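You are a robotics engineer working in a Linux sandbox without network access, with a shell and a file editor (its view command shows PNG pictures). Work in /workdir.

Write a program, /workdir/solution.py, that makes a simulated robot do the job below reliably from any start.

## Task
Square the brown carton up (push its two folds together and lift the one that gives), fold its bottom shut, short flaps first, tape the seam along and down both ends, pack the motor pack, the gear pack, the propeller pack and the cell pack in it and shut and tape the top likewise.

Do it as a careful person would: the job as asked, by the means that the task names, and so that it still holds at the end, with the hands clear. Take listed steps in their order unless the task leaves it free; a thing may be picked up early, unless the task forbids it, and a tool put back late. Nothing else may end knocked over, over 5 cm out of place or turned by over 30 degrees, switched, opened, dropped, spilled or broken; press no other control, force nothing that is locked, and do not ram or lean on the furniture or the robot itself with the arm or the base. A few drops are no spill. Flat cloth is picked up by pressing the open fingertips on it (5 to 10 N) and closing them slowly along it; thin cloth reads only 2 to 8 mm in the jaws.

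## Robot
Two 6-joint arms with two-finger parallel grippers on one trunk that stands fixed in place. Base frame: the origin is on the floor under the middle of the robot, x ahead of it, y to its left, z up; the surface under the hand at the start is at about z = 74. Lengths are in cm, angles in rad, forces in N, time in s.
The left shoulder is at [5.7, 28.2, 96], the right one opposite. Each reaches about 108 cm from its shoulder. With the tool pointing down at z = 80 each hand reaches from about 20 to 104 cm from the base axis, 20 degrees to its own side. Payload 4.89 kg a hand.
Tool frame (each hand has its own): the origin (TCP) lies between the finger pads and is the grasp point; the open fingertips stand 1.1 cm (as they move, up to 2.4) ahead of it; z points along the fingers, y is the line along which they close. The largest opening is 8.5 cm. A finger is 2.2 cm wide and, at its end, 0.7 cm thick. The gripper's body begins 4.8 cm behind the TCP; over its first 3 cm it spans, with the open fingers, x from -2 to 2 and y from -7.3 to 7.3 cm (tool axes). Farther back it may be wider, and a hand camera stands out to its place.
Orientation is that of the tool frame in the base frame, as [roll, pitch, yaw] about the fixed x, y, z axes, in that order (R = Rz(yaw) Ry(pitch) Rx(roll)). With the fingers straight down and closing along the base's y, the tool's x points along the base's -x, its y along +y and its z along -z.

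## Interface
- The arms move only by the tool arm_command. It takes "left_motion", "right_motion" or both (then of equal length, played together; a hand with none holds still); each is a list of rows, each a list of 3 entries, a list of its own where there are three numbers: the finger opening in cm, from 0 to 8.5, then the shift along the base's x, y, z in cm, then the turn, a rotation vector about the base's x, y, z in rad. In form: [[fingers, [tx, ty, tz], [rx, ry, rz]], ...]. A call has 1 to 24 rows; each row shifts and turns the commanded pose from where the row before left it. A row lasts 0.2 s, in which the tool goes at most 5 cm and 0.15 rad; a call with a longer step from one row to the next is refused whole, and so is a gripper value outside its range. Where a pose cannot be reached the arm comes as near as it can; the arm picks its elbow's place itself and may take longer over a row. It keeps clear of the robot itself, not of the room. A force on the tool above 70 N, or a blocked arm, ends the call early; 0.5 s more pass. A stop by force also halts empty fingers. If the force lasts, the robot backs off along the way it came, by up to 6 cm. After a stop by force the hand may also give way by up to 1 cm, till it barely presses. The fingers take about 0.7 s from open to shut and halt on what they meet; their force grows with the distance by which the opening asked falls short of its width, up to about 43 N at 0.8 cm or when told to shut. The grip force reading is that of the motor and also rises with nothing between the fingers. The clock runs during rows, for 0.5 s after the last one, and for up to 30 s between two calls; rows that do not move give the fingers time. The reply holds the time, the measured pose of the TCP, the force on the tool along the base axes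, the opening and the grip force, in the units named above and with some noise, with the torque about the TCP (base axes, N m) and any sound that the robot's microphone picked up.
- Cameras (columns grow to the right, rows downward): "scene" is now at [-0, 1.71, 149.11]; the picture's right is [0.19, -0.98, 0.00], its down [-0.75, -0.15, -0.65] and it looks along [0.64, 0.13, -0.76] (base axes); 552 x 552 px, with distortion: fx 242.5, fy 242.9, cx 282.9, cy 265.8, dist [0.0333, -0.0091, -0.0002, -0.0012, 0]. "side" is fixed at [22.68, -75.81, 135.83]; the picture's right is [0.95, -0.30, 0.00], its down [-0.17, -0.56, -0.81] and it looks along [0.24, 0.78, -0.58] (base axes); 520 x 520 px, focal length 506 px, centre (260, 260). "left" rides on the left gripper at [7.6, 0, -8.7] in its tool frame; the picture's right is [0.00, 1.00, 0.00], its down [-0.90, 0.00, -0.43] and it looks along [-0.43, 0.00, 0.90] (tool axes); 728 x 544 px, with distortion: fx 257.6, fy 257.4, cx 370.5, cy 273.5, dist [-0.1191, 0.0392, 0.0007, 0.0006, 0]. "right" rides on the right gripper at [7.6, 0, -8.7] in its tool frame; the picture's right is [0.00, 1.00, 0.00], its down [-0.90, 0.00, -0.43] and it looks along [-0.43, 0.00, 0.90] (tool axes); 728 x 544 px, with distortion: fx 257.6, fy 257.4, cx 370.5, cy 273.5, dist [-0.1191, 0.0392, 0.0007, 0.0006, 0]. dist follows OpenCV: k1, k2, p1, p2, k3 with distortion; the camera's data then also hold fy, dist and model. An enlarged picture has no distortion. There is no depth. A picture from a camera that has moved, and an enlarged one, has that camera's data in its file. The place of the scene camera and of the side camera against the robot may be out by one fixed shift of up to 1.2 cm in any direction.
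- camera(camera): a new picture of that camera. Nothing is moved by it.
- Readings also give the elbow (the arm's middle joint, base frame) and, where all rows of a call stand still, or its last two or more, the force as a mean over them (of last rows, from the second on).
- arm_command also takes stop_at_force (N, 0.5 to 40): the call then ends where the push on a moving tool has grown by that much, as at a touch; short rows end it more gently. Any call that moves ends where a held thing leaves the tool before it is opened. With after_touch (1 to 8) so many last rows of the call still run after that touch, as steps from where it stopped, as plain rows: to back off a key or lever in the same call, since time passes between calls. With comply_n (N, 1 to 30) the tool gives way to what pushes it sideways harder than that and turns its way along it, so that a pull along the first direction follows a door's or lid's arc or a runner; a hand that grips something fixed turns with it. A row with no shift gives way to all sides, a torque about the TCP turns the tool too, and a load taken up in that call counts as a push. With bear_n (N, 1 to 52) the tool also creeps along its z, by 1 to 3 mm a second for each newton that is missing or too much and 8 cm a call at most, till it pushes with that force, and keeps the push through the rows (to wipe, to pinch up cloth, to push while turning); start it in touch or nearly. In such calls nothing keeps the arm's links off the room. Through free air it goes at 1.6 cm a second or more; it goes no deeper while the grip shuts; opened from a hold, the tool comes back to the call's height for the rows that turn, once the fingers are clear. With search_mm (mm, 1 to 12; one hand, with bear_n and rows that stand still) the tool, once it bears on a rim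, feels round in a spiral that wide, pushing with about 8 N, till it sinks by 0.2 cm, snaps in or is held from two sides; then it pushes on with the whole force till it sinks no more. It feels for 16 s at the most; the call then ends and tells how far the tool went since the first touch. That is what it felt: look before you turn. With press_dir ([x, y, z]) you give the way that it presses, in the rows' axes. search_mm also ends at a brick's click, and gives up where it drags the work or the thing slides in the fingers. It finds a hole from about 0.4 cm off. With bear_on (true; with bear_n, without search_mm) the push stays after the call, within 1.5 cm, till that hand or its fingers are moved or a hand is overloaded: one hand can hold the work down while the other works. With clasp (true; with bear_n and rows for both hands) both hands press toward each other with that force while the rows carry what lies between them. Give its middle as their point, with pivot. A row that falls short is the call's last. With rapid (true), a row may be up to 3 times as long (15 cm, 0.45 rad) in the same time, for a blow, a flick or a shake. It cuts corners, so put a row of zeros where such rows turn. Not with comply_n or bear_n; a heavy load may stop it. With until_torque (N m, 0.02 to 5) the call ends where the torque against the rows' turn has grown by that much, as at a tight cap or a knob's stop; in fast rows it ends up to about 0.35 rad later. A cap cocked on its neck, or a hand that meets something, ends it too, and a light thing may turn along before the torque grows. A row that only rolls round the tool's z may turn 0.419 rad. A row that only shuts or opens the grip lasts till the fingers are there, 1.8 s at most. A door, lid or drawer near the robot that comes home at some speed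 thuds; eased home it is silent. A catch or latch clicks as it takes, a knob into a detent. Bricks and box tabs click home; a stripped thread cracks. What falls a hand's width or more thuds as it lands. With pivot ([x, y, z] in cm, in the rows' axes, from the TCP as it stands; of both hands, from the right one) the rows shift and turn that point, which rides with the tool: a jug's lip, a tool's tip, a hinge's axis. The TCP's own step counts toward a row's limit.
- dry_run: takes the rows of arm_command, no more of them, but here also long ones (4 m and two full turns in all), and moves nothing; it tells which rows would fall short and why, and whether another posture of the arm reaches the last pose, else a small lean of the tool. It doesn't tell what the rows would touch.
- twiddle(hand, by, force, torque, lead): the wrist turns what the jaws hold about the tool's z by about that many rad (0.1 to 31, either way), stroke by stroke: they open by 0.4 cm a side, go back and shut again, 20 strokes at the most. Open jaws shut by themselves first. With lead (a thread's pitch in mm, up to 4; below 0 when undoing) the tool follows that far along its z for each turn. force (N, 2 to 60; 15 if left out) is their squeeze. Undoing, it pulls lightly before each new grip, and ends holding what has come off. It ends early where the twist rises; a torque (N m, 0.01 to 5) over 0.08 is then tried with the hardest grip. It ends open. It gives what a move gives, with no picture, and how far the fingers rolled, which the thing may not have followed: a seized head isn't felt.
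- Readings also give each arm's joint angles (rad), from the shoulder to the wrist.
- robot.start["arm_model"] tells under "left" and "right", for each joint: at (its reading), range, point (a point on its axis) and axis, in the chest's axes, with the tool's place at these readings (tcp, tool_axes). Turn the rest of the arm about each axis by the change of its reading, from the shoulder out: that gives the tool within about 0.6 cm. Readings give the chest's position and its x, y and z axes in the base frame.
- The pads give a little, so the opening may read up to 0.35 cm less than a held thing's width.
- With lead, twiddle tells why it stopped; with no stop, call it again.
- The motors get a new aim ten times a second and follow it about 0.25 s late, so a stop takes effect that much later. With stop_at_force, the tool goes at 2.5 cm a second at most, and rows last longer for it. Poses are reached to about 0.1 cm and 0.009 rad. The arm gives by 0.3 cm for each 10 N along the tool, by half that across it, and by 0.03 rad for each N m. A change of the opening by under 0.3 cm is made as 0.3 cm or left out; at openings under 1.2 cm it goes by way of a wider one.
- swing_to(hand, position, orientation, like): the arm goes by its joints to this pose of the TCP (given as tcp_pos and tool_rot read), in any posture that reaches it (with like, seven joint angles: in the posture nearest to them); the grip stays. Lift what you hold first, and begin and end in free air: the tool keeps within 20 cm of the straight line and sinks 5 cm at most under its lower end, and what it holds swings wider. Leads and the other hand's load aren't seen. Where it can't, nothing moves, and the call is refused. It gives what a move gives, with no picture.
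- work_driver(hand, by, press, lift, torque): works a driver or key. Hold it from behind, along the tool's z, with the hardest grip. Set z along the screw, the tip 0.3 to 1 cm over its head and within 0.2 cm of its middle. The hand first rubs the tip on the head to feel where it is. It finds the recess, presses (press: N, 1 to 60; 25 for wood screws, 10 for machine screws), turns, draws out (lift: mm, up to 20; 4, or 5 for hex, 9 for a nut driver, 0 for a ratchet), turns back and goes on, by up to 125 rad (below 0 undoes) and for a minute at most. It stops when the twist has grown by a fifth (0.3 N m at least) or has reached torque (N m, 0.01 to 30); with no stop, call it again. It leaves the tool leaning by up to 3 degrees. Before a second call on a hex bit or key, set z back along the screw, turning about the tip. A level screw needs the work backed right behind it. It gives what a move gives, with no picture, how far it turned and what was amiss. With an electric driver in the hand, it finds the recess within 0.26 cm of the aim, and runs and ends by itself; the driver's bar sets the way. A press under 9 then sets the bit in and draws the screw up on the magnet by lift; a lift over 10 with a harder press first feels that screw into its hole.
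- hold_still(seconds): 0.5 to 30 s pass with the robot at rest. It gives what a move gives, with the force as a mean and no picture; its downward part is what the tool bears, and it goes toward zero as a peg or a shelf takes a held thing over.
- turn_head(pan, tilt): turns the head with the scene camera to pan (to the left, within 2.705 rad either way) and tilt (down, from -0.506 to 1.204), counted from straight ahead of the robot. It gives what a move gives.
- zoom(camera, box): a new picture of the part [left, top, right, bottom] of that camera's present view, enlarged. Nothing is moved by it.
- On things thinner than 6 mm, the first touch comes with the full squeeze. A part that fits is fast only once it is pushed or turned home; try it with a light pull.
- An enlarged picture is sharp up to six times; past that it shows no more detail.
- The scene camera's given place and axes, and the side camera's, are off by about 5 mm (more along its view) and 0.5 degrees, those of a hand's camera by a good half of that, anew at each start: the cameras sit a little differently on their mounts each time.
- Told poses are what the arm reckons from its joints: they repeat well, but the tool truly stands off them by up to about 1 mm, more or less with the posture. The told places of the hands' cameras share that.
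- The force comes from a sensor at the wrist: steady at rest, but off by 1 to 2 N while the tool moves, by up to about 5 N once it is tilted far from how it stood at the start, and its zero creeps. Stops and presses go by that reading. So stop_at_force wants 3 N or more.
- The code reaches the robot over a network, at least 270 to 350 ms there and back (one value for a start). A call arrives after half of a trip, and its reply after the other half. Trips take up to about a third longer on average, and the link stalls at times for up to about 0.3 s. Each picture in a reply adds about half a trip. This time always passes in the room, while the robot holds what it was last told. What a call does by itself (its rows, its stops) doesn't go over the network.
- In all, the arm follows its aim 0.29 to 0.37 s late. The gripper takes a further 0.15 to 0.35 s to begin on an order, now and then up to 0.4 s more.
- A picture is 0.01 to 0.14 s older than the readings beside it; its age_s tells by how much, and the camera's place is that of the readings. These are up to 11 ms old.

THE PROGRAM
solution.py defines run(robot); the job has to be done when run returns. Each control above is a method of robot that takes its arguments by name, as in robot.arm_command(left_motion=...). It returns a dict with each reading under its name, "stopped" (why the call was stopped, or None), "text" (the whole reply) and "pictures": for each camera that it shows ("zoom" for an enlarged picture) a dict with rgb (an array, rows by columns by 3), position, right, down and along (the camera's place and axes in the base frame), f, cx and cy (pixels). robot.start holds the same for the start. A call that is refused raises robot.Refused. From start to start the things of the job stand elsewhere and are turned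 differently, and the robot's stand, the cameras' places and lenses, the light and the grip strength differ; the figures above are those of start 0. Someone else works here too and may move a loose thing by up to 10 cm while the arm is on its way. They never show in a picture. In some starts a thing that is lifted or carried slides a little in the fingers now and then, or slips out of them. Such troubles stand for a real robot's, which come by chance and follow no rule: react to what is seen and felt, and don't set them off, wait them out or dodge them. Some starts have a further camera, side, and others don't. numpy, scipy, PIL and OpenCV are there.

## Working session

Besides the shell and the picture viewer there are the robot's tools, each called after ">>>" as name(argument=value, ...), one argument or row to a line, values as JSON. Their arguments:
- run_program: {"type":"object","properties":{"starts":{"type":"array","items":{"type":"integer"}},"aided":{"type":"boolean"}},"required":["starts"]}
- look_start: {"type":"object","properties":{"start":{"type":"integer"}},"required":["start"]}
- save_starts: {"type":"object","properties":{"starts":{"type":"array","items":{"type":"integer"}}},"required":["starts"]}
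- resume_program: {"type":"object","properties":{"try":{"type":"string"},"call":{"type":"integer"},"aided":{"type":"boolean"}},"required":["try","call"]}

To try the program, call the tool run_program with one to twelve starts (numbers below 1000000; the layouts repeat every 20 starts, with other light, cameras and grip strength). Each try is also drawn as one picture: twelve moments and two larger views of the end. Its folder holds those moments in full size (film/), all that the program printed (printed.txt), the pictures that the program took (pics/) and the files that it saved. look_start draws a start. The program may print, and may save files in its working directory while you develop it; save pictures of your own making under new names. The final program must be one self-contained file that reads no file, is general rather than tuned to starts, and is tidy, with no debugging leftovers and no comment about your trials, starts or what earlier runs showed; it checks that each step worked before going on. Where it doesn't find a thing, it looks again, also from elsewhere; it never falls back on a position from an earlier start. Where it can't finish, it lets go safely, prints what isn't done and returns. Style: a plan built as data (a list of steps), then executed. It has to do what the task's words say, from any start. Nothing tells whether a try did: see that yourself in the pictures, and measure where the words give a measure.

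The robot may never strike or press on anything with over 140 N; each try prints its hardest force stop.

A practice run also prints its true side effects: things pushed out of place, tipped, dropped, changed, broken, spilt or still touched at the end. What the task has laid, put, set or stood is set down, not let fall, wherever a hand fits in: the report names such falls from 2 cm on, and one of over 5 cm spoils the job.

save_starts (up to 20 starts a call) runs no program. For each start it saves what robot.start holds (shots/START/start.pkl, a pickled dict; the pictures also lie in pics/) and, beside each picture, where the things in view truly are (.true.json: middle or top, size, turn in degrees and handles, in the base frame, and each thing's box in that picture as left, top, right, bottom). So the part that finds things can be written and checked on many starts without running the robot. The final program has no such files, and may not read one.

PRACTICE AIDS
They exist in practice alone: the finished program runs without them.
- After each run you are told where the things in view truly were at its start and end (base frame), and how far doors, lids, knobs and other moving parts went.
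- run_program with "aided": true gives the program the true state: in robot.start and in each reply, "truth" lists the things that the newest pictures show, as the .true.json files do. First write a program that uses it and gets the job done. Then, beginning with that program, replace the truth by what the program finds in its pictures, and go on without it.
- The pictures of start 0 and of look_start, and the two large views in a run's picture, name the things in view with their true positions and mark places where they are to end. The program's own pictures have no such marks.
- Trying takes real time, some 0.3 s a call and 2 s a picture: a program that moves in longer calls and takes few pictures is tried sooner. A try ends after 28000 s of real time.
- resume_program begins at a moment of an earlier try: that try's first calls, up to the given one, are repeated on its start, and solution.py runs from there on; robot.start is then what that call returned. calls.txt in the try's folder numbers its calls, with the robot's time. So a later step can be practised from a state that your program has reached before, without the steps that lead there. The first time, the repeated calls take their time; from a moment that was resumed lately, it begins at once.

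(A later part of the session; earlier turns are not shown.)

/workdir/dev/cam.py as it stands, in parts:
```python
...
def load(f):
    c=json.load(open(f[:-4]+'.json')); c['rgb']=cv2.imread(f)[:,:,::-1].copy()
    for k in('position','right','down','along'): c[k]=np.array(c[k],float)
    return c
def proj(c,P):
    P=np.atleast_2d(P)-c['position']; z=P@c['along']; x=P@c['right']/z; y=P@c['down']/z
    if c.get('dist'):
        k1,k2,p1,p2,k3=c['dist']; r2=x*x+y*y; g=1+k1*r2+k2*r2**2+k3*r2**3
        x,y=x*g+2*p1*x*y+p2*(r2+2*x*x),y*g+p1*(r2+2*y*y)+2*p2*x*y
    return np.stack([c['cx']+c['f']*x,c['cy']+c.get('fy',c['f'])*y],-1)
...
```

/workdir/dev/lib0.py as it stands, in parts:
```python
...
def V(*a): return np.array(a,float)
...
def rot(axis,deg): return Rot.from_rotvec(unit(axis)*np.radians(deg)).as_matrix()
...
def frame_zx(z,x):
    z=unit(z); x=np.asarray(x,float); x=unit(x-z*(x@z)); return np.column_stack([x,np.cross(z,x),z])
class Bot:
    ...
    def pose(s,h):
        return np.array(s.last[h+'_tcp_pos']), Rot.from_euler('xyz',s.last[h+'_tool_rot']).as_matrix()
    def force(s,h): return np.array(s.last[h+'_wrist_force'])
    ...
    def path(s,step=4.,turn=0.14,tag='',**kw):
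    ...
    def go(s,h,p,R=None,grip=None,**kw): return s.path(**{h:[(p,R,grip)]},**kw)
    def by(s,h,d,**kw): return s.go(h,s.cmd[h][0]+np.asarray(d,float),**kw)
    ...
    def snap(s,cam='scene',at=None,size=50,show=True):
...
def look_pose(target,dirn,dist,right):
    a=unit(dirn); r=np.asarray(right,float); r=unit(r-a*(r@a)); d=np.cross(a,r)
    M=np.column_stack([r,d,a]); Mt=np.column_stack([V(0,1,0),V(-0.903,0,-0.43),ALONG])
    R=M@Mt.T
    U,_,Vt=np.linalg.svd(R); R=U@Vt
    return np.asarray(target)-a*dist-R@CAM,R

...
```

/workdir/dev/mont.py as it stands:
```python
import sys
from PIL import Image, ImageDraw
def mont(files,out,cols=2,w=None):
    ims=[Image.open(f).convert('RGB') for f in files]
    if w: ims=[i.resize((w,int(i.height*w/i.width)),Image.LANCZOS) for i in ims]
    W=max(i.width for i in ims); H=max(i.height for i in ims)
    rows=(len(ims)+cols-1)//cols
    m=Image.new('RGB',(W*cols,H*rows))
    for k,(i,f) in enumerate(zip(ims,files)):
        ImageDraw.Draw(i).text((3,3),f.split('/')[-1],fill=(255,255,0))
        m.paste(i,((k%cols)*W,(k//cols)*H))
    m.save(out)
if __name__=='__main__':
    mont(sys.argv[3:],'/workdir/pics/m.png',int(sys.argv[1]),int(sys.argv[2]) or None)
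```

>>> resume_program(
  try="runs/008_start17",
  call=14,
  aided=true,
)

```text
start 17: the program ran to its end; ended at 402 s after 52 calls; force stops 0; side effects: kit carton back bottom is still touched; kit carton front bottom is still touched; picture: runs/010_start17/film.png
truly, at the start (base frame, cm): brown carton middle [50.5, -20.0, 74.2], turned -90.0 degrees; motor pack middle [67.3, 20.5, 75.9], turned -78.0 degrees; brown carton inside top [46.5, -20.0, 81.8], turned -90.0 degrees; gear pack middle [58.5, 18.6, 75.7], turned -78.0 degrees; propeller pack middle [69.9, 8.8, 75.6], turned -78.0 degrees; cell pack middle [61.1, 6.9, 76.0], turned -78.0 degrees; packing tray middle [64.2, 13.7, 74.7], turned -168.0 degrees; brown carton back top flap middle [58.9, -35.0, 75.1], turned to 0.0 degrees (shut 90.0, open 0.0); carton leaflet middle [80.5, -27.5, 87.3], turned -90.0 degrees; brown carton back wall middle [50.5, -35.0, 75.1], turned to 178.0 degrees (shut 90.0, open 0.0); brown carton front top flap middle [58.9, -20.0, 74.2], turned to 0.0 degrees (shut 90.0, open 0.0); brown carton back bottom flap middle [42.1, -35.0, 75.1], turned to 0.0 degrees (shut 90.0, open 0.0); brown carton left top flap middle [58.5, -17.0, 74.8], turned to 0.0 degrees (shut 90.0, open 0.0); brown carton left wall middle [50.5, -17.0, 74.8], turned to 2.0 degrees (shut 90.0, open 0.0); blue tape gun middle [55.6, -59.4, 76.9], turned 0.0 degrees; brown carton front bottom flap middle [42.1, -20.0, 74.2], turned to 0.0 degrees (shut 90.0, open 0.0)
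truly, at the end (base frame, cm): brown carton middle [51.5, -18.6, 74.3], turned -89.0 degrees; motor pack middle [67.3, 20.5, 75.9], turned -78.0 degrees; brown carton inside top [47.4, -18.7, 81.9], turned -89.0 degrees; gear pack middle [58.5, 18.6, 75.7], turned -78.0 degrees; propeller pack middle [69.9, 8.8, 75.6], turned -78.0 degrees; cell pack middle [61.1, 6.9, 76.0], turned -78.0 degrees; brown carton front bottom flap middle [43.1, -18.8, 74.2], turned to 1.3 degrees (shut 90.0, open 0.0); brown carton right bottom flap middle [43.5, -26.3, 81.2], turned to -1.3 degrees (shut 90.0, open 0.0); brown carton back bottom flap middle [42.8, -12.3, 87.0], turned to 14.4 degrees (shut 90.0, open 0.0); brown carton right wall middle [51.5, -26.0, 81.3], turned to 115.5 degrees (shut 90.0, open 0.0); brown carton left bottom flap middle [43.1, -4.7, 80.9], turned to -3.9 degrees (shut 90.0, open 0.0); brown carton back wall middle [51.1, -12.1, 88.2], turned to 64.5 degrees (shut 90.0, open 0.0); brown carton right top flap middle [59.5, -25.9, 81.5], turned to 0.0 degrees (shut 90.0, open 0.0); brown carton left wall middle [51.1, -4.7, 81.2], turned to 115.5 degrees (shut 90.0, open 0.0); brown carton front top flap middle [59.9, -18.4, 74.5], turned to 0.0 degrees (shut 90.0, open 0.0); blue tape gun middle [55.6, -59.4, 76.9], turned 0.0 degrees
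truly, parts that move: brown carton back top flap turns from 90 (shut) to 0 (open) degrees: 0 at the start, 0 to 0 on the way, 0 at the end; brown carton back wall turns from 90 (shut) to 0 (open) degrees: 178 at the start, 64.4 to 178 on the way, 64.5 at the end; brown carton front top flap turns from 90 (shut) to 0 (open) degrees: 0 at the start, 0 to 0.1 on the way, 0 at the end; brown carton back bottom flap turns from 90 (shut) to 0 (open) degrees: 0 at the start, 0 to 23.5 on the way, 14.4 at the end; brown carton left top flap turns from 90 (shut) to 0 (open) degrees: 0 at the start, 0 to 0 on the way, 0 at the end; brown carton left wall turns from 90 (shut) to 0 (open) degrees: 2 at the start, 2 to 115.6 on the way, 115.5 at the end; brown carton front bottom flap turns from 90 (shut) to 0 (open) degrees: 0 at the start, 0 to 3.4 on the way, 1.3 at the end; brown carton right wall turns from 90 (shut) to 0 (open) degrees: 57.1 at the start, 49.2 to 115.6 on the way, 115.5 at the end
84.8 held 34.1 rest 84.5 [51.5, -18.6, 74.4]
85.0 held 33.6 rest 84.8 [51.5, -18.6, 74.4]
115.4 held 4.2 rest 115.3 [51.5, -18.6, 74.3]
115.6 held 4.2 rest 115.5 [51.5, -18.6, 74.3]
115.6 held 15.0 rest 115.5 [51.5, -18.6, 74.3]
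115.6 held 35.0 rest 115.5 [51.5, -18.6, 74.3]
115.6 held 35.0 rest 115.5 [51.5, -18.6, 74.3]
115.6 held 65.9 rest 115.5 [51.5, -18.6, 74.3]
115.5
115.5
115.5
```

```bash
cd /workdir; python3 dev/mont.py 3 440 $(ls runs/009_start17/pics/*zoom.png | sed -n '3p;5p;13p') $(ls runs/010_start17/pics/*zoom.png | sed -n '1p;2p;6p'); ls -la --time-style=full-iso runs/ | awk '{print $7,$9}'
```

```text
 
06:00:04.559923315 .
05:38:24.055981720 ..
05:37:51.655983175 002_start0
05:38:57.095980236 003_start17
05:41:59.919972025 004_start17
05:44:02.443966523 005_start17
05:46:51.487958931 006_start17
05:51:38.055946062 007_start17
05:55:10.655936514 008_start17
05:59:30.639924839 009_start17
06:10:22.079895583 010_start17
```

View /workdir/pics/m.png

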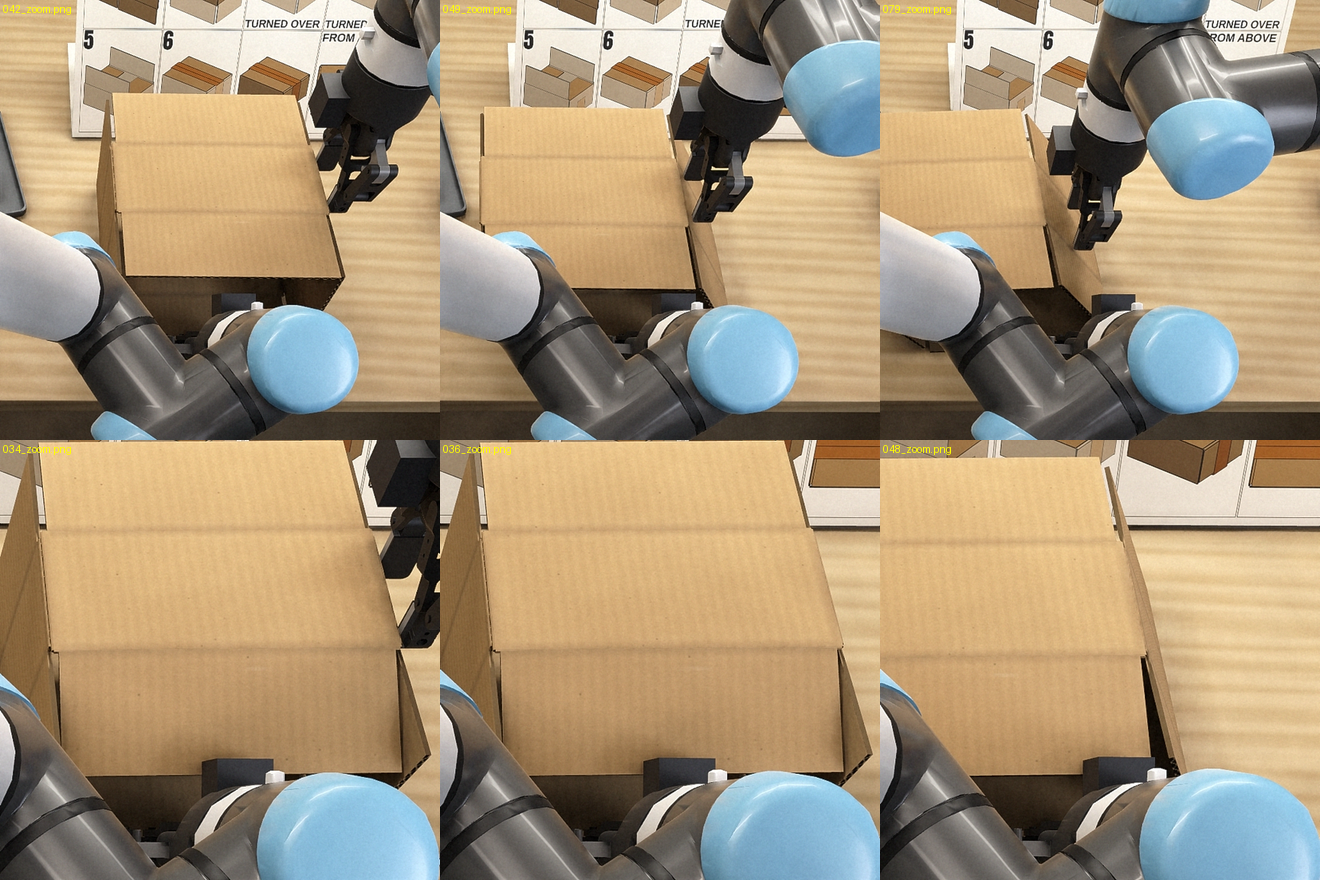

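```bash
cd /workdir/dev && cat > e6.py <<'EOF'
import pickle
def run(robot):
    b=Bot(robot); b.quiet=True
    P=V(45,-12,98); out=[]
    # the left camera looks level along -y at the right hand
    p,R=look_pose(P+Z*11,-Y,38,X)
    b.path(left=[(p,R,8.5)],right=[(P,frame_zx(-Z,-X),0)])
    def shot():
        r=robot.zoom(camera='left',box=[364-170,272-140,364+170,272+115]); out.append((r['pictures']['zoom'],b.pose('right')))
    shot()
    b.go('right',P,frame_zx(-Z,-Y),0); shot()
    b.go('right',P,None,8.5); shot()
    b.go('right',P,None,4); shot()
    pickle.dump(out,open('grip.pkl','wb'))
EOF
cat lib0.py e6.py > ../solution.py
```

```text
(no output)
```

>>> run_program(
  starts=[17],
)

```text
start 17: the program ran to its end; ended at 13 s after 8 calls; force stops 0; side effects: none; picture: runs/011_start17/film.png
truly, at the start (base frame, cm): brown carton middle [50.5, -20.0, 74.2], turned -90.0 degrees; motor pack middle [67.3, 20.5, 75.9], turned -78.0 degrees; brown carton inside top [46.5, -20.0, 81.8], turned -90.0 degrees; gear pack middle [58.5, 18.6, 75.7], turned -78.0 degrees; propeller pack middle [69.9, 8.8, 75.6], turned -78.0 degrees; cell pack middle [61.1, 6.9, 76.0], turned -78.0 degrees; packing tray middle [64.2, 13.7, 74.7], turned -168.0 degrees; brown carton back top flap middle [58.9, -35.0, 75.1], turned to 0.0 degrees (shut 90.0, open 0.0); carton leaflet middle [80.5, -27.5, 87.3], turned -90.0 degrees; brown carton back wall middle [50.5, -35.0, 75.1], turned to 178.0 degrees (shut 90.0, open 0.0); brown carton front top flap middle [58.9, -20.0, 74.2], turned to 0.0 degrees (shut 90.0, open 0.0); brown carton back bottom flap middle [42.1, -35.0, 75.1], turned to 0.0 degrees (shut 90.0, open 0.0); brown carton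 left top flap middle [58.5, -17.0, 74.8], turned to 0.0 degrees (shut 90.0, open 0.0); brown carton left wall middle [50.5, -17.0, 74.8], turned to 2.0 degrees (shut 90.0, open 0.0); blue tape gun middle [55.6, -59.4, 76.9], turned 0.0 degrees; brown carton front bottom flap middle [42.1, -20.0, 74.2], turned to 0.0 degrees (shut 90.0, open 0.0)
truly, at the end (base frame, cm): brown carton middle [50.5, -20.0, 74.2], turned -90.0 degrees; motor pack middle [67.3, 20.5, 75.9], turned -78.0 degrees; brown carton inside top [46.5, -20.0, 81.8], turned -90.0 degrees; gear pack middle [58.5, 18.6, 75.7], turned -78.0 degrees; propeller pack middle [69.9, 8.8, 75.6], turned -78.0 degrees; cell pack middle [61.1, 6.9, 76.0], turned -78.0 degrees; brown carton left bottom flap middle [42.5, -17.0, 74.8], turned to 0.0 degrees (shut 90.0, open 0.0); brown carton left wall middle [50.5, -17.0, 74.8], turned to 2.0 degrees (shut 90.0, open 0.0); brown carton front bottom flap middle [42.1, -20.0, 74.2], turned to 0.0 degrees (shut 90.0, open 0.0); brown carton left top flap middle [58.5, -17.0, 74.8], turned to 0.0 degrees (shut 90.0, open 0.0); brown carton front top flap middle [58.9, -20.0, 74.2], turned to 0.0 degrees (shut 90.0, open 0.0); brown carton back bottom flap middle [42.1, -35.0, 75.1], turned to 0.0 degrees (shut 90.0, open 0.0); brown carton back wall middle [50.5, -35.0, 75.1], turned to 178.0 degrees (shut 90.0, open 0.0); brown carton back top flap middle [58.9, -35.0, 75.1], turned to 0.0 degrees (shut 90.0, open 0.0); packing tray middle [64.2, 13.7, 74.7], turned -168.0 degrees; carton leaflet middle [80.5, -27.5, 87.3], turned -90.0 degrees
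truly, parts that move: brown carton back top flap turns from 90 (shut) to 0 (open) degrees: 0 at the start, 0 to 0 on the way, 0 at the end; brown carton back wall turns from 90 (shut) to 0 (open) degrees: 178 at the start, 178 to 178 on the way, 178 at the end; brown carton front top flap turns from 90 (shut) to 0 (open) degrees: 0 at the start, 0 to 0 on the way, 0 at the end; brown carton back bottom flap turns from 90 (shut) to 0 (open) degrees: 0 at the start, 0 to 0 on the way, 0 at the end; brown carton left top flap turns from 90 (shut) to 0 (open) degrees: 0 at the start, 0 to 0 on the way, 0 at the end; brown carton left wall turns from 90 (shut) to 0 (open) degrees: 2 at the start, 2 to 2 on the way, 2 at the end; brown carton front bottom flap turns from 90 (shut) to 0 (open) degrees: 0 at the start, 0 to 0 on the way, 0 at the end; brown carton left bottom flap turns from 90 (shut) to 0 (open) degrees: 0 at the start, 0 to 0 on the way, 0 at the end
```

```bash
cd /workdir/dev; ls ../runs/011_start17; cat > t2.py <<'EOF'
from cam import *
import pickle,glob
out=pickle.load(open(glob.glob('../runs/011_start17/**/grip.pkl',recursive=True)[0],'rb'))
ims=[]
for k,(c,(p,R)) in enumerate(out):
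    for n in('position','right','down','along'): c[n]=np.array(c[n],float)
    a=R[:,0] if k==0 else R[:,1]
    S=24; u,v=np.meshgrid(np.arange(-11,11,1/S)if k else np.arange(-11,13,1/S),np.arange(-24,4,1/S))
    uv=proj(c,p+u.reshape(-1,1)*a+v.reshape(-1,1)*R[:,2]).reshape(*u.shape,2).astype('f4')
    im=cv2.remap(c['rgb'],uv[...,0],uv[...,1],cv2.INTER_CUBIC); im=(255*(im/255.)**0.55).astype('u1')
    for g in range(-10,13,2): cv2.line(im,((g+11)*S,0),((g+11)*S,999),(255,0,0) if g==0 else (0,160,0),1); cv2.putText(im,str(g),((g+11)*S+2,12),0,.4,(255,0,0))
    for g in range(-24,4,2): cv2.line(im,(0,(g+24)*S),(999,(g+24)*S),(255,0,0) if g==0 else (0,160,0),1); cv2.putText(im,str(g),(2,(g+24)*S-2),0,.4,(255,0,0))
    ims.append(im)
cv2.imwrite('../pics/m.png',np.hstack(ims[:3])[:,:,::-1])
EOF
python3 t2.py
```

```text
calls.txt
film
film.png
grip.pkl
pics
printed.txt
solution.py
```

View /workdir/pics/m.png

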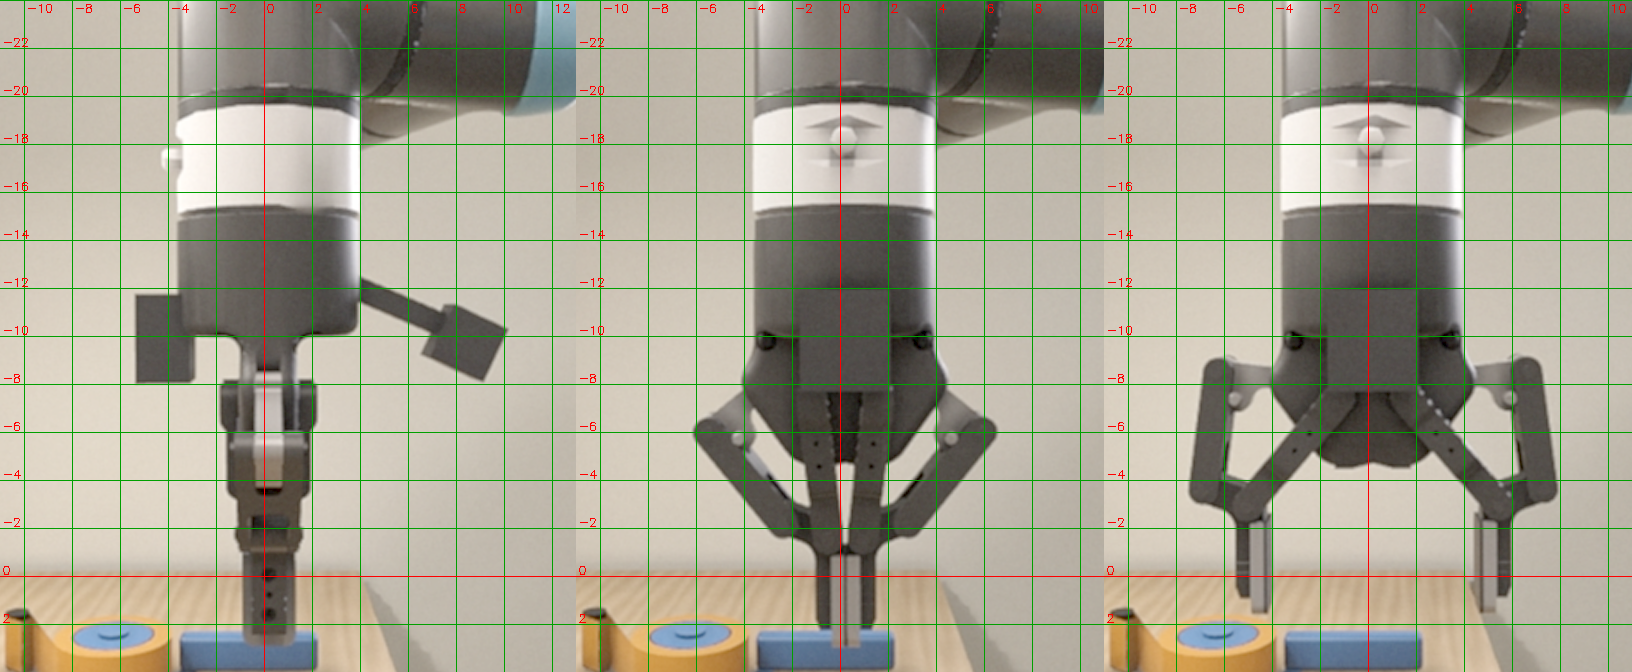

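```bash
cd /workdir/dev && cat > e5.py <<'EOF'
def run(robot):
    b=Bot(robot)
    C=V(50.5,-22,82)
    RL=rot(Y,-42)@frame_zx(-Z,-X)
    b.quiet=True
    tip=V(41.0,-20,74.4+0.75); p=tip-RL@V(0,0,2.1)
    b.go('left',p+V(-8,0,14),RL,5); b.go('left',p+V(-5,0,1)); b.go('left',p+V(0,0,0.6))
    b.by('left',V(0,0,-3),stop_at_force=5,step=0.2)
    b.by('left',V(0,0,-0.5))
    def arc(th):
        t=np.radians(th); d=V(0,-np.cos(t),np.sin(t))
        if th<=90: return V(50.5,-30.6-1.3,76.1-1.0)+15*d
        return V(50.5,-30.6-1.1,76.1+0.2)+13*d+0.2*V(0,-np.sin(t),-np.cos(t))
    b.go('right',arc(50)+V(0,-3,0)); b.go('right',arc(50))
    def ang():
        b.snap('scene',C,size=30,show=False); return b.T['left wall']['now']
    for th,T in ((90,0),(120,0),(120,10),(135,0),(150,0)):
        b.path(right=[(arc(a),) for a in np.linspace(50,th,8)[1:]],step=3)
        t0=b.last['clock']
        if T: robot.hold_still(seconds=T)
        a=ang(); F=b.force('right')
        b.path(right=[(arc(a),) for a in np.linspace(th,50,8)[1:]],step=3)
        print(a,F,'held',round(b.last['clock']-t0,1),'rest',ang(),b.T['brown carton']['centre'],b.T['back bottom flap']['now'])
EOF
cat lib0.py e5.py > ../solution.py
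```

```text
(no output)
```

>>> resume_program(
  try="runs/008_start17",
  call=14,
  aided=true,
)

```text
start 17: the program ran to its end; ended at 96 s after 29 calls; force stops 0; side effects: none; picture: runs/012_start17/film.png
truly, at the start (base frame, cm): brown carton middle [50.5, -20.0, 74.2], turned -90.0 degrees; motor pack middle [67.3, 20.5, 75.9], turned -78.0 degrees; brown carton inside top [46.5, -20.0, 81.8], turned -90.0 degrees; gear pack middle [58.5, 18.6, 75.7], turned -78.0 degrees; propeller pack middle [69.9, 8.8, 75.6], turned -78.0 degrees; cell pack middle [61.1, 6.9, 76.0], turned -78.0 degrees; packing tray middle [64.2, 13.7, 74.7], turned -168.0 degrees; brown carton back top flap middle [58.9, -35.0, 75.1], turned to 0.0 degrees (shut 90.0, open 0.0); carton leaflet middle [80.5, -27.5, 87.3], turned -90.0 degrees; brown carton back wall middle [50.5, -35.0, 75.1], turned to 178.0 degrees (shut 90.0, open 0.0); brown carton front top flap middle [58.9, -20.0, 74.2], turned to 0.0 degrees (shut 90.0, open 0.0); brown carton back bottom flap middle [42.1, -35.0, 75.1], turned to 0.0 degrees (shut 90.0, open 0.0); brown carton left top flap middle [58.5, -17.0, 74.8], turned to 0.0 degrees (shut 90.0, open 0.0); brown carton left wall middle [50.5, -17.0, 74.8], turned to 2.0 degrees (shut 90.0, open 0.0); blue tape gun middle [55.6, -59.4, 76.9], turned 0.0 degrees; brown carton front bottom flap middle [42.1, -20.0, 74.2], turned to 0.0 degrees (shut 90.0, open 0.0)
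truly, at the end (base frame, cm): brown carton middle [51.5, -15.9, 74.2], turned -91.0 degrees; motor pack middle [67.3, 20.5, 75.9], turned -78.0 degrees; brown carton inside top [47.5, -15.8, 81.8], turned -91.0 degrees; gear pack middle [58.5, 18.6, 75.7], turned -78.0 degrees; propeller pack middle [69.9, 8.8, 75.6], turned -78.0 degrees; cell pack middle [61.1, 6.9, 76.0], turned -78.0 degrees; brown carton back bottom flap middle [42.8, -28.4, 82.5], turned to 0.1 degrees (shut 90.0, open 0.0); brown carton right wall middle [51.1, -32.8, 78.2], turned to 31.9 degrees (shut 90.0, open 0.0); brown carton left bottom flap middle [43.6, -11.5, 78.5], turned to 0.0 degrees (shut 90.0, open 0.0); brown carton front bottom flap middle [43.1, -15.7, 74.2], turned to 0.1 degrees (shut 90.0, open 0.0); brown carton back wall middle [51.2, -28.6, 82.5], turned to 148.1 degrees (shut 90.0, open 0.0); brown carton right bottom flap middle [43.2, -32.7, 78.2], turned to -0.0 degrees (shut 90.0, open 0.0); brown carton right top flap middle [59.1, -33.0, 78.2], turned to -0.0 degrees (shut 90.0, open 0.0); brown carton back top flap middle [59.6, -28.7, 82.5], turned to 0.0 degrees (shut 90.0, open 0.0); brown carton left wall middle [51.6, -11.6, 78.5], turned to 31.9 degrees (shut 90.0, open 0.0); blue tape gun middle [55.6, -59.4, 76.9], turned 0.0 degrees
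truly, parts that move: brown carton back top flap turns from 90 (shut) to 0 (open) degrees: 0 at the start, 0 to 0 on the way, 0 at the end; brown carton back wall turns from 90 (shut) to 0 (open) degrees: 178 at the start, 122.9 to 178 on the way, 148.1 at the end; brown carton front top flap turns from 90 (shut) to 0 (open) degrees: 0 at the start, 0 to 0.1 on the way, 0.1 at the end; brown carton back bottom flap turns from 90 (shut) to 0 (open) degrees: 0 at the start, 0 to 1.7 on the way, 0.1 at the end; brown carton left top flap turns from 90 (shut) to 0 (open) degrees: 0 at the start, 0 to 0 on the way, 0 at the end; brown carton left wall turns from 90 (shut) to 0 (open) degrees: 2 at the start, 2 to 57.1 on the way, 31.9 at the end; brown carton front bottom flap turns from 90 (shut) to 0 (open) degrees: 0 at the start, 0 to 0.1 on the way, 0.1 at the end; brown carton right wall turns from 90 (shut) to 0 (open) degrees: 57.1 at the start, 24.3 to 57.1 on the way, 31.9 at the end
48.4 [-0.2 -0.3  0.2] held 3.3 rest 47.7 [51.5, -17.9, 74.2] 1.6
46.4 [-0.3 -0.7  0.9] held 2.7 rest 46.4 [51.5, -17.8, 74.2] 1.6
46.2 [ 0.1 -0.5  0.2] held 13.6 rest 46.2 [51.5, -17.7, 74.2] 1.6
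36.3 [ 0.1 -0.4  0. ] held 3.6 rest 36.3 [51.5, -16.8, 74.2] 0.1
24.4 [-0.1 -0.6  0.6] held 4.2 rest 31.9 [51.5, -15.9, 74.2] 0.1
```

```bash
cd /workdir; python3 dev/mont.py 3 440 $(ls runs/012_start17/pics/*zoom.png | sed -n '1p;2p;3p') $(ls runs/012_start17/film/*.png | sed -n '2p;3p;4p'); cat runs/012_start17/calls.txt | head -12
```

```text
1 3.2 s arm_command
2 5.2 s arm_command
3 7.1 s arm_command
4 9.0 s arm_command
5 14.7 s arm_command
6 17.2 s arm_command
7 20.3 s arm_command
8 20.6 s zoom
9 26.4 s arm_command
10 26.8 s zoom
11 32.7 s arm_command
12 34.0 s arm_command
```

View /workdir/pics/m.png

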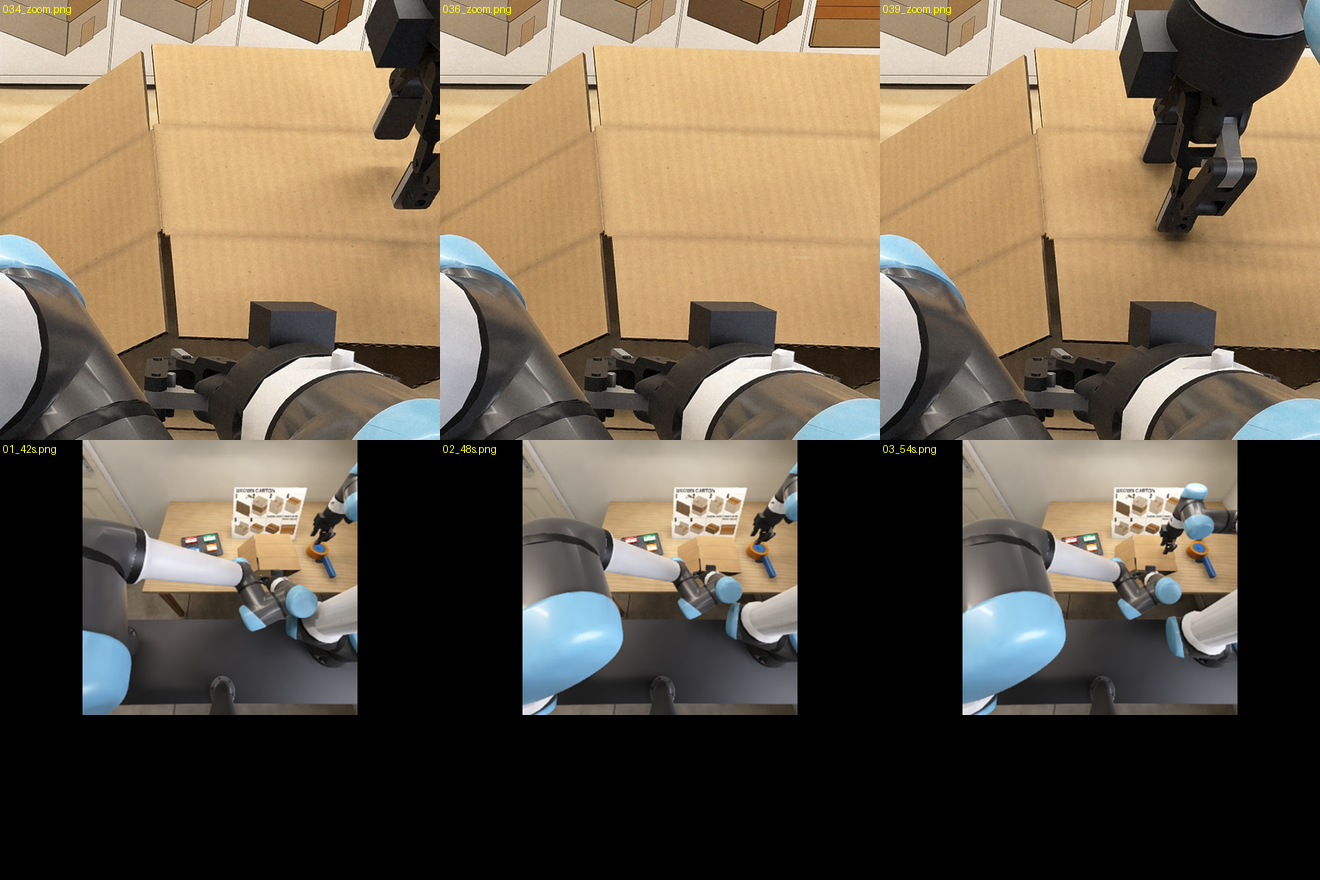

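```bash
cd /workdir/dev && cat >> lib0.py <<'EOF'
TZ=74.0
def tip(w): return -3.28+np.sqrt(5.7**2-(w/2-0.5)**2)
def sind(a): return np.sin(np.radians(a))
def cosd(a): return np.cos(np.radians(a))
def at(p,R,w,x=0.,y=0.): return (np.asarray(p)-R@V(x,y,tip(w)),R,w)
def lean(out,deg):
    """fingers down, the hand leaning toward out, camera on that side"""
    return frame_zx(-Z*cosd(deg)-out*sind(deg),out)
EOF
cat > e7.py <<'EOF'
def run(robot):
    b=Bot(robot)
    ex,ey=X,Y; O=V(50.5,-27.5,TZ)
    C=O+Z*8
    def P(y,z,x=0): return O+ey*y+Z*z+ex*x
    w=5
    def L(y,z=0.2,t=0): return at(P(y,z),lean(ey,t),w,-1.1)
    def Rr(y,z=0.2,t=0): return at(P(y,z),lean(-ey,t),w,-1.1)
    b.quiet=True
    b.path(left=[L(20,18),L(20,0.25)],right=[Rr(-20,18),Rr(-20,0.25)],step=5)
    b.quiet=False
    b.path(left=[L(17.3,0.25)],right=[Rr(-17.3,0.4)],step=0.5)
    W=[(6,.75,0),(10,.6,0),(15,.45,0),(20,.3,0),(30,.15,0),(45,0,0),(55,0,5),(65,0,15),(75,0,25),(85,0,33),(95,0,33),(102,0,33)]
    l=[];r=[]
    for th,pre,t in W:
        yl=18.1-7.5*min(1,(1-cosd(th)))
        l.append(L(yl-pre,0.25+2.2*sind(t),t)); r.append(Rr(yl-21.2-15*cosd(th)+pre,15*sind(th)-0.1-max(0,th-55)/45*0.8))
    b.path(left=l[:5],right=r[:5],step=0.6)
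    b.path(left=l[5:],right=r[5:],step=1.2)
    b.snap('scene',C)
    b.path(left=[L(14,2.5,33),L(19,8,33),L(19,18,25),L(5,18,20),L(5,16.9,20)],step=4)
    b.snap('scene',C)
    b.by('left',V(0,0,-3),stop_at_force=4,step=0.3)
    pl=b.cmd['left'][0]-Z*0.15; pr=b.cmd['right'][0]
    f=lambda a:-15*cosd(a)*ey+15*sind(a)*Z
    b.path(left=[(pl+f(a)-f(97),) for a in (97,104,111,118)],right=[(pr+f(a)-f(97),) for a in (97,104,111,118)],step=0.8)
    b.snap('scene',C)
    b.path(left=[(pl+f(a)-f(97),) for a in (125,132,140)],right=[(pr-ey*12+Z*8,)],step=2)
    b.snap('scene',C)
    b.path(left=[(pl+f(a)-f(97),) for a in (130,120,110,100)]+[(pl+Z*5,)],step=2)
    b.snap('scene',C)
    for t in b.T.values():
        if 'wall' in t['name'] or t['name']=='brown carton': print(t['name'],t['centre'],t.get('pivot'))
EOF
cat lib0.py e7.py > ../solution.py
```

```text
(no output)
```

>>> run_program(
  starts=[17],
  aided=true,
)

```text
start 17: the program ran to its end; ended at 31 s after 14 calls; force stops 0; side effects: none; picture: runs/013_start17/film.png
truly, at the start (base frame, cm): brown carton middle [50.5, -20.0, 74.2], turned -90.0 degrees; motor pack middle [67.3, 20.5, 75.9], turned -78.0 degrees; brown carton inside top [46.5, -20.0, 81.8], turned -90.0 degrees; gear pack middle [58.5, 18.6, 75.7], turned -78.0 degrees; propeller pack middle [69.9, 8.8, 75.6], turned -78.0 degrees; cell pack middle [61.1, 6.9, 76.0], turned -78.0 degrees; packing tray middle [64.2, 13.7, 74.7], turned -168.0 degrees; brown carton back top flap middle [58.9, -35.0, 75.1], turned to 0.0 degrees (shut 90.0, open 0.0); carton leaflet middle [80.5, -27.5, 87.3], turned -90.0 degrees; brown carton back wall middle [50.5, -35.0, 75.1], turned to 178.0 degrees (shut 90.0,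 open 0.0); brown carton front top flap middle [58.9, -20.0, 74.2], turned to 0.0 degrees (shut 90.0, open 0.0); brown carton back bottom flap middle [42.1, -35.0, 75.1], turned to 0.0 degrees (shut 90.0, open 0.0); brown carton left top flap middle [58.5, -17.0, 74.8], turned to 0.0 degrees (shut 90.0, open 0.0); brown carton left wall middle [50.5, -17.0, 74.8], turned to 2.0 degrees (shut 90.0, open 0.0); blue tape gun middle [55.6, -59.4, 76.9], turned 0.0 degrees; brown carton front bottom flap middle [42.1, -20.0, 74.2], turned to 0.0 degrees (shut 90.0, open 0.0)
truly, at the end (base frame, cm): brown carton middle [50.4, -10.4, 74.2], turned -90.0 degrees; motor pack middle [67.5, 20.9, 75.9], turned -78.0 degrees; brown carton inside top [46.5, -10.4, 81.8], turned -90.0 degrees; gear pack middle [58.7, 19.1, 75.7], turned -78.0 degrees; propeller pack middle [69.9, 9.2, 75.6], turned -78.0 degrees; cell pack middle [61.1, 7.3, 76.0], turned -78.0 degrees; brown carton back wall middle [50.4, -22.4, 83.6], turned to 143.1 degrees (shut 90.0, open 0.0); brown carton back top flap middle [58.7, -22.5, 83.6], turned to 0.0 degrees (shut 90.0, open 0.0); brown carton back bottom flap middle [42.0, -22.4, 83.6], turned to 0.0 degrees (shut 90.0, open 0.0); brown carton right wall middle [50.3, -27.0, 78.7], turned to 36.9 degrees (shut 90.0, open 0.0); brown carton right top flap middle [58.3, -27.1, 78.7], turned to -0.0 degrees (shut 90.0, open 0.0); brown carton right bottom flap middle [42.3, -27.0, 78.7], turned to -0.0 degrees (shut 90.0, open 0.0); brown carton left wall middle [50.4, -5.8, 79.0], turned to 36.9 degrees (shut 90.0, open 0.0); brown carton left top flap middle [58.4, -5.9, 79.0], turned to 1.2 degrees (shut 90.0, open 0.0); brown carton left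 bottom flap middle [42.4, -5.8, 79.0], turned to -0.0 degrees (shut 90.0, open 0.0); blue tape gun middle [55.6, -59.4, 76.9], turned 0.0 degrees
truly, parts that move: brown carton back top flap turns from 90 (shut) to 0 (open) degrees: 0 at the start, 0 to 0 on the way, 0 at the end; brown carton back wall turns from 90 (shut) to 0 (open) degrees: 178 at the start, 68.4 to 178 on the way, 143.1 at the end; brown carton front top flap turns from 90 (shut) to 0 (open) degrees: 0 at the start, 0 to 0 on the way, 0 at the end; brown carton back bottom flap turns from 90 (shut) to 0 (open) degrees: 0 at the start, 0 to 0 on the way, 0 at the end; brown carton left top flap turns from 90 (shut) to 0 (open) degrees: 0 at the start, 0 to 1.2 on the way, 1.2 at the end; brown carton left wall turns from 90 (shut) to 0 (open) degrees: 2 at the start, 2 to 111.6 on the way, 36.9 at the end; brown carton front bottom flap turns from 90 (shut) to 0 (open) degrees: 0 at the start, 0 to 0 on the way, 0 at the end; brown carton left bottom flap turns from 90 (shut) to 0 (open) degrees: 0 at the start, 0 to 0 on the way, -0 at the end
6s  L[50.5  -8.46 76.35] F[-1.8 20.5  4.7] w5.0 ERR [0.   0.64 0.04] 0.02 R[ 50.54 -46.54  76.55] F[ -0.2 -19.5  -0.4] w5.0 ERR [ 0.04 -0.64  0.09] 0.02
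10s  L[50.51 -9.31 76.32] F[1.6 5.5 1.6] w5.0 R[ 50.57 -45.71  83.51] F[-0.1 -5.   0.1] w5.0
14s  L[ 50.52 -14.77  76.65] F[-0.6  6.3 -1.6] w5.0 R[ 50.52 -36.29  89.87] F[ 0.2 -7.  -0.2] w5.0
   T brown[50.6, -28.4, 75.2] -90 4 bbf=0 btf=0 bw=68 fbf=0 lbf=0 ltf=0 lw=112 rbf=-0 rtf=-0 rw=112
18s  L[ 50.44 -20.86  92.43] F[-0.3 -0.3 -0.3] w5.0
   T brown[50.5, -19.0, 74.2] -90 0 bbf=0 btf=0 bw=110 fbf=0 lbf=-0 ltf=-0 lw=70 rbf=-0 rtf=-0 rw=70
20s  L[ 50.45 -20.88  91.05] F[-0.7  0.   0. ] w5.0 ERR [-0.05 -0.12  1.59] 0.00 STOP row 7 (left hand): the force on the tool changed 
23s  L[ 50.42 -15.61  89.42] F[-0.8 -2.2  3.1] w5.0 R[ 50.48 -30.94  88.2 ] F[-0.3 -1.9  0.7] w5.0
   T brown[50.4, -10.6, 74.2] -90 0 bbf=0 btf=0 bw=124 fbf=0 ftf=0 lbf=-0 ltf=1 lw=56 rbf=-0 rtf=-0
27s  L[ 50.48 -11.11  85.66] F[-0.2 -0.1 -0.3] w5.0 R[ 50.5  -48.04  97.78] F[ 0.   0.2 -0.3] w5.0
   T brown[50.4, -10.4, 74.2] -90 0 blue [55.6, -59.4, 76.9] 0 0 bbf=0 btf=0 bw=143 fbf=0 ftf=0 lbf=-0 ltf=1 lw=37 rbf=-0
31s  L[ 50.4  -20.78  95.95] F[-0.7 -0.4 -0.4] w5.0
   T brown[50.4, -10.4, 74.2] -90 0 blue [55.6, -59.4, 76.9] 0 0 bbf=0 btf=0 bw=143 fbf=0 ftf=0 lbf=-0 ltf=1 lw=37 rbf=-0
brown carton [50.4, -10.4, 74.2] None
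brown carton back wall [50.4, -22.4, 83.6] [50.3, -32.9, 83.4]
brown carton left wall [50.4, -5.8, 79.0] [50.4, -11.9, 83.4]
```

```bash
cd /workdir/dev && cat > e7.py <<'EOF'
def run(robot):
    b=Bot(robot)
    ex,ey=X,Y; O=V(50.5,-27.5,TZ)
    C=O+Z*8
    def P(y,z,x=0): return O+ey*y+Z*z+ex*x
    def L(y,z=0.2,t=0): return at(P(y,z),lean(ey,t),6,-1.1)
    wr=7.5
    def Rr(y,z=0.2,yaw=0,t=15):
        R=rot(Z,-yaw)@rot(ey,t)@lean(-ey,0)
        s=np.sign(R[:,1]@rot(Z,-yaw)@ex)
        return at(P(y,z,0.4),R,wr,-1.1,s*wr/2)
    b.quiet=True
    b.path(left=[L(20,18),L(20,0.25)],right=[Rr(-20,18),Rr(-20,0.4)],step=5)
    b.quiet=False
    b.path(left=[L(17.2,0.25)],right=[Rr(-17.2,0.4)],step=0.5)
    W=[(6,.8,0,0),(10,.65,0,0),(15,.5,0,0),(20,.35,0,0),(30,.2,0,0),(45,0,0,0),(55,0,5,0),(60,0,10,30),(65,0,15,60),(70,0,20,90),(80,0,30,90),(90,0,30,90)]
    l=[];r=[]
    for th,pre,t,yaw in W:
        yl=18.1-7.5*min(1,(1-cosd(th)))
        l.append(L(yl-pre,0.25+2.2*sind(t),t)); r.append(Rr(yl-21.2-0.5*sind(th)-15*cosd(th)+pre,15*sind(th)-0.1-max(0,th-45)/45*0.8,yaw))
    b.path(left=l[:5],right=r[:5],step=0.6)
    b.path(left=l[5:],right=r[5:],step=1.2)
    b.snap('scene',C)
    b.by('right',V(0,0,-2),stop_at_force=4,step=0.3)
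    b.by('right',V(0,0,-0.15))
    b.path(left=[L(18,8,25),L(22,18,0)],step=4)
    b.snap('scene',C)
    pr=b.cmd['right'][0]
    f=lambda a:-15*cosd(a)*ey+15*sind(a)*Z
    b.path(right=[(pr+f(a)-f(90),) for a in (95,100,105,110,120,130,140)],step=1)
    b.snap('scene',C)
    b.path(right=[(pr+f(a)-f(90)+Z*0.3,) for a in (130,120,110,100,85)]+[(pr+Z*5-ey*2,)],step=2)
    b.snap('scene',C)
    for t in b.T.values():
        if 'wall' in t['name'] or t['name']=='brown carton': print(t['name'],t['centre'],t.get('pivot'))
EOF
cat lib0.py e7.py > ../solution.py
```

```text
(no output)
```

>>> run_program(
  starts=[17],
  aided=true,
)

```text
start 17: the program ran to its end; ended at 30 s after 13 calls; force stops 0; side effects: none; picture: runs/014_start17/film.png
truly, at the start (base frame, cm): brown carton middle [50.5, -20.0, 74.2], turned -90.0 degrees; motor pack middle [67.3, 20.5, 75.9], turned -78.0 degrees; brown carton inside top [46.5, -20.0, 81.8], turned -90.0 degrees; gear pack middle [58.5, 18.6, 75.7], turned -78.0 degrees; propeller pack middle [69.9, 8.8, 75.6], turned -78.0 degrees; cell pack middle [61.1, 6.9, 76.0], turned -78.0 degrees; packing tray middle [64.2, 13.7, 74.7], turned -168.0 degrees; brown carton back top flap middle [58.9, -35.0, 75.1], turned to 0.0 degrees (shut 90.0, open 0.0); carton leaflet middle [80.5, -27.5, 87.3], turned -90.0 degrees; brown carton back wall middle [50.5, -35.0, 75.1], turned to 178.0 degrees (shut 90.0, open 0.0); brown carton front top flap middle [58.9, -20.0, 74.2], turned to 0.0 degrees (shut 90.0, open 0.0); brown carton back bottom flap middle [42.1, -35.0, 75.1], turned to 0.0 degrees (shut 90.0, open 0.0); brown carton left top flap middle [58.5, -17.0, 74.8], turned to 0.0 degrees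 (shut 90.0, open 0.0); brown carton left wall middle [50.5, -17.0, 74.8], turned to 2.0 degrees (shut 90.0, open 0.0); blue tape gun middle [55.6, -59.4, 76.9], turned 0.0 degrees; brown carton front bottom flap middle [42.1, -20.0, 74.2], turned to 0.0 degrees (shut 90.0, open 0.0)
truly, at the end (base frame, cm): brown carton middle [50.4, -20.2, 74.2], turned -90.0 degrees; motor pack middle [67.3, 20.5, 75.9], turned -78.0 degrees; brown carton inside top [46.4, -20.2, 81.8], turned -90.0 degrees; gear pack middle [58.5, 18.6, 75.7], turned -78.0 degrees; propeller pack middle [69.9, 8.8, 75.6], turned -78.0 degrees; cell pack middle [61.1, 6.9, 76.0], turned -78.0 degrees; brown carton back wall middle [50.4, -33.1, 82.2], turned to 149.3 degrees (shut 90.0, open 0.0); brown carton back bottom flap middle [42.0, -33.1, 82.2], turned to 0.0 degrees (shut 90.0, open 0.0); brown carton back top flap middle [58.8, -33.1, 82.2], turned to 0.1 degrees (shut 90.0, open 0.0); brown carton right bottom flap middle [42.4, -37.2, 78.0], turned to 0.0 degrees (shut 90.0, open 0.0); brown carton left wall middle [50.4, -16.1, 78.4], turned to 30.7 degrees (shut 90.0, open 0.0); brown carton left top flap middle [58.4, -16.1, 78.4], turned to -0.0 degrees (shut 90.0, open 0.0); brown carton left bottom flap middle [42.4, -16.0, 78.4], turned to -0.0 degrees (shut 90.0, open 0.0); brown carton front top flap middle [58.8, -20.2, 74.2], turned to 0.0 degrees (shut 90.0, open 0.0); brown carton front bottom flap middle [42.0, -20.2, 74.2], turned to 0.2 degrees (shut 90.0, open 0.0); blue tape gun middle [55.6, -59.4, 76.9], turned 0.0 degrees
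truly, parts that move: brown carton back top flap turns from 90 (shut) to 0 (open) degrees: 0 at the start, 0 to 0.1 on the way, 0.1 at the end; brown carton back wall turns from 90 (shut) to 0 (open) degrees: 178 at the start, 88.8 to 178 on the way, 149.3 at the end; brown carton front top flap turns from 90 (shut) to 0 (open) degrees: 0 at the start, 0 to 0 on the way, 0 at the end; brown carton back bottom flap turns from 90 (shut) to 0 (open) degrees: 0 at the start, 0 to 0 on the way, 0 at the end; brown carton left top flap turns from 90 (shut) to 0 (open) degrees: 0 at the start, 0 to 0 on the way, -0 at the end; brown carton left wall turns from 90 (shut) to 0 (open) degrees: 2 at the start, 2 to 91.2 on the way, 30.7 at the end; brown carton front bottom flap turns from 90 (shut) to 0 (open) degrees: 0 at the start, 0 to 0.2 on the way, 0.2 at the end; brown carton left bottom flap turns from 90 (shut) to 0 (open) degrees: 0 at the start, 0 to 0 on the way, -0 at the end
6s  L[50.49 -8.51 76.07] F[-1.8 23.2  4.9] w6.0 ERR [-0.01  0.69 -0.02] 0.02 R[ 47.73 -46.48  76.83] F[  0.2 -22.    0.4] w7.6 ERR [ 0.09 -0.68  0.1 ] 0.03
10s  L[50.5  -9.29 76.05] F[-0.2  7.3  1.7] w6.0 R[ 47.67 -45.98  83.76] F[-0.2 -4.4  0.3] w7.5
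15s  L[ 50.43 -15.04  76.31] F[ 0.2  1.7 -3. ] w6.0 R[ 49.81 -35.39  90.49] F[-0.1 -2.4  2.1] w7.7
   T brown[50.5, -27.5, 74.8] -90 3 bbf=0 btf=0 bw=89 fbf=0 lbf=0 ltf=0 lw=91 rbf=-0 rtf=-0 rw=91
17s  R[ 49.85 -35.43  90.44] F[ 0.2 -1.9  0.9] w7.6 ERR [ 0.05 -0.09  2.01] 0.00 STOP row 2 (right hand): the force on the tool changed
18s  R[ 49.84 -35.41  90.42] F[ 1.  -2.   4.8] w7.6
20s  L[50.4  -4.36 93.78] F[0.1 0.4 0.2] w6.0
   T brown[50.4, -20.3, 74.2] -90 0 blue [55.6, -59.4, 76.9] 0 0 bbf=0 btf=0 bw=143 fbf=0 ftf=0 lbf=-0 ltf=-0 lw=37 rbf=0
25s  R[ 49.74 -23.84  84.9 ] F[ 0.  -0.6  0.5] w7.5
   T brown[50.4, -20.2, 74.2] -90 0 bbf=0 btf=0 bw=149 fbf=0 ftf=0 lbf=-0 ltf=-0 lw=31 rbf=0
29s  R[ 49.75 -37.33  95.29] F[ 0.1 -0.4  0.1] w7.5
   T brown[50.4, -20.2, 74.2] -90 0 blue [55.6, -59.4, 76.9] 0 0 bbf=0 btf=0 bw=149 fbf=0 ftf=0 lbf=-0 ltf=-0 lw=31 rbf=0
brown carton [50.4, -20.2, 74.2] None
brown carton back wall [50.4, -33.1, 82.2] [50.4, -43.6, 82.0]
brown carton left wall [50.4, -16.1, 78.4] [50.4, -22.6, 82.0]
```

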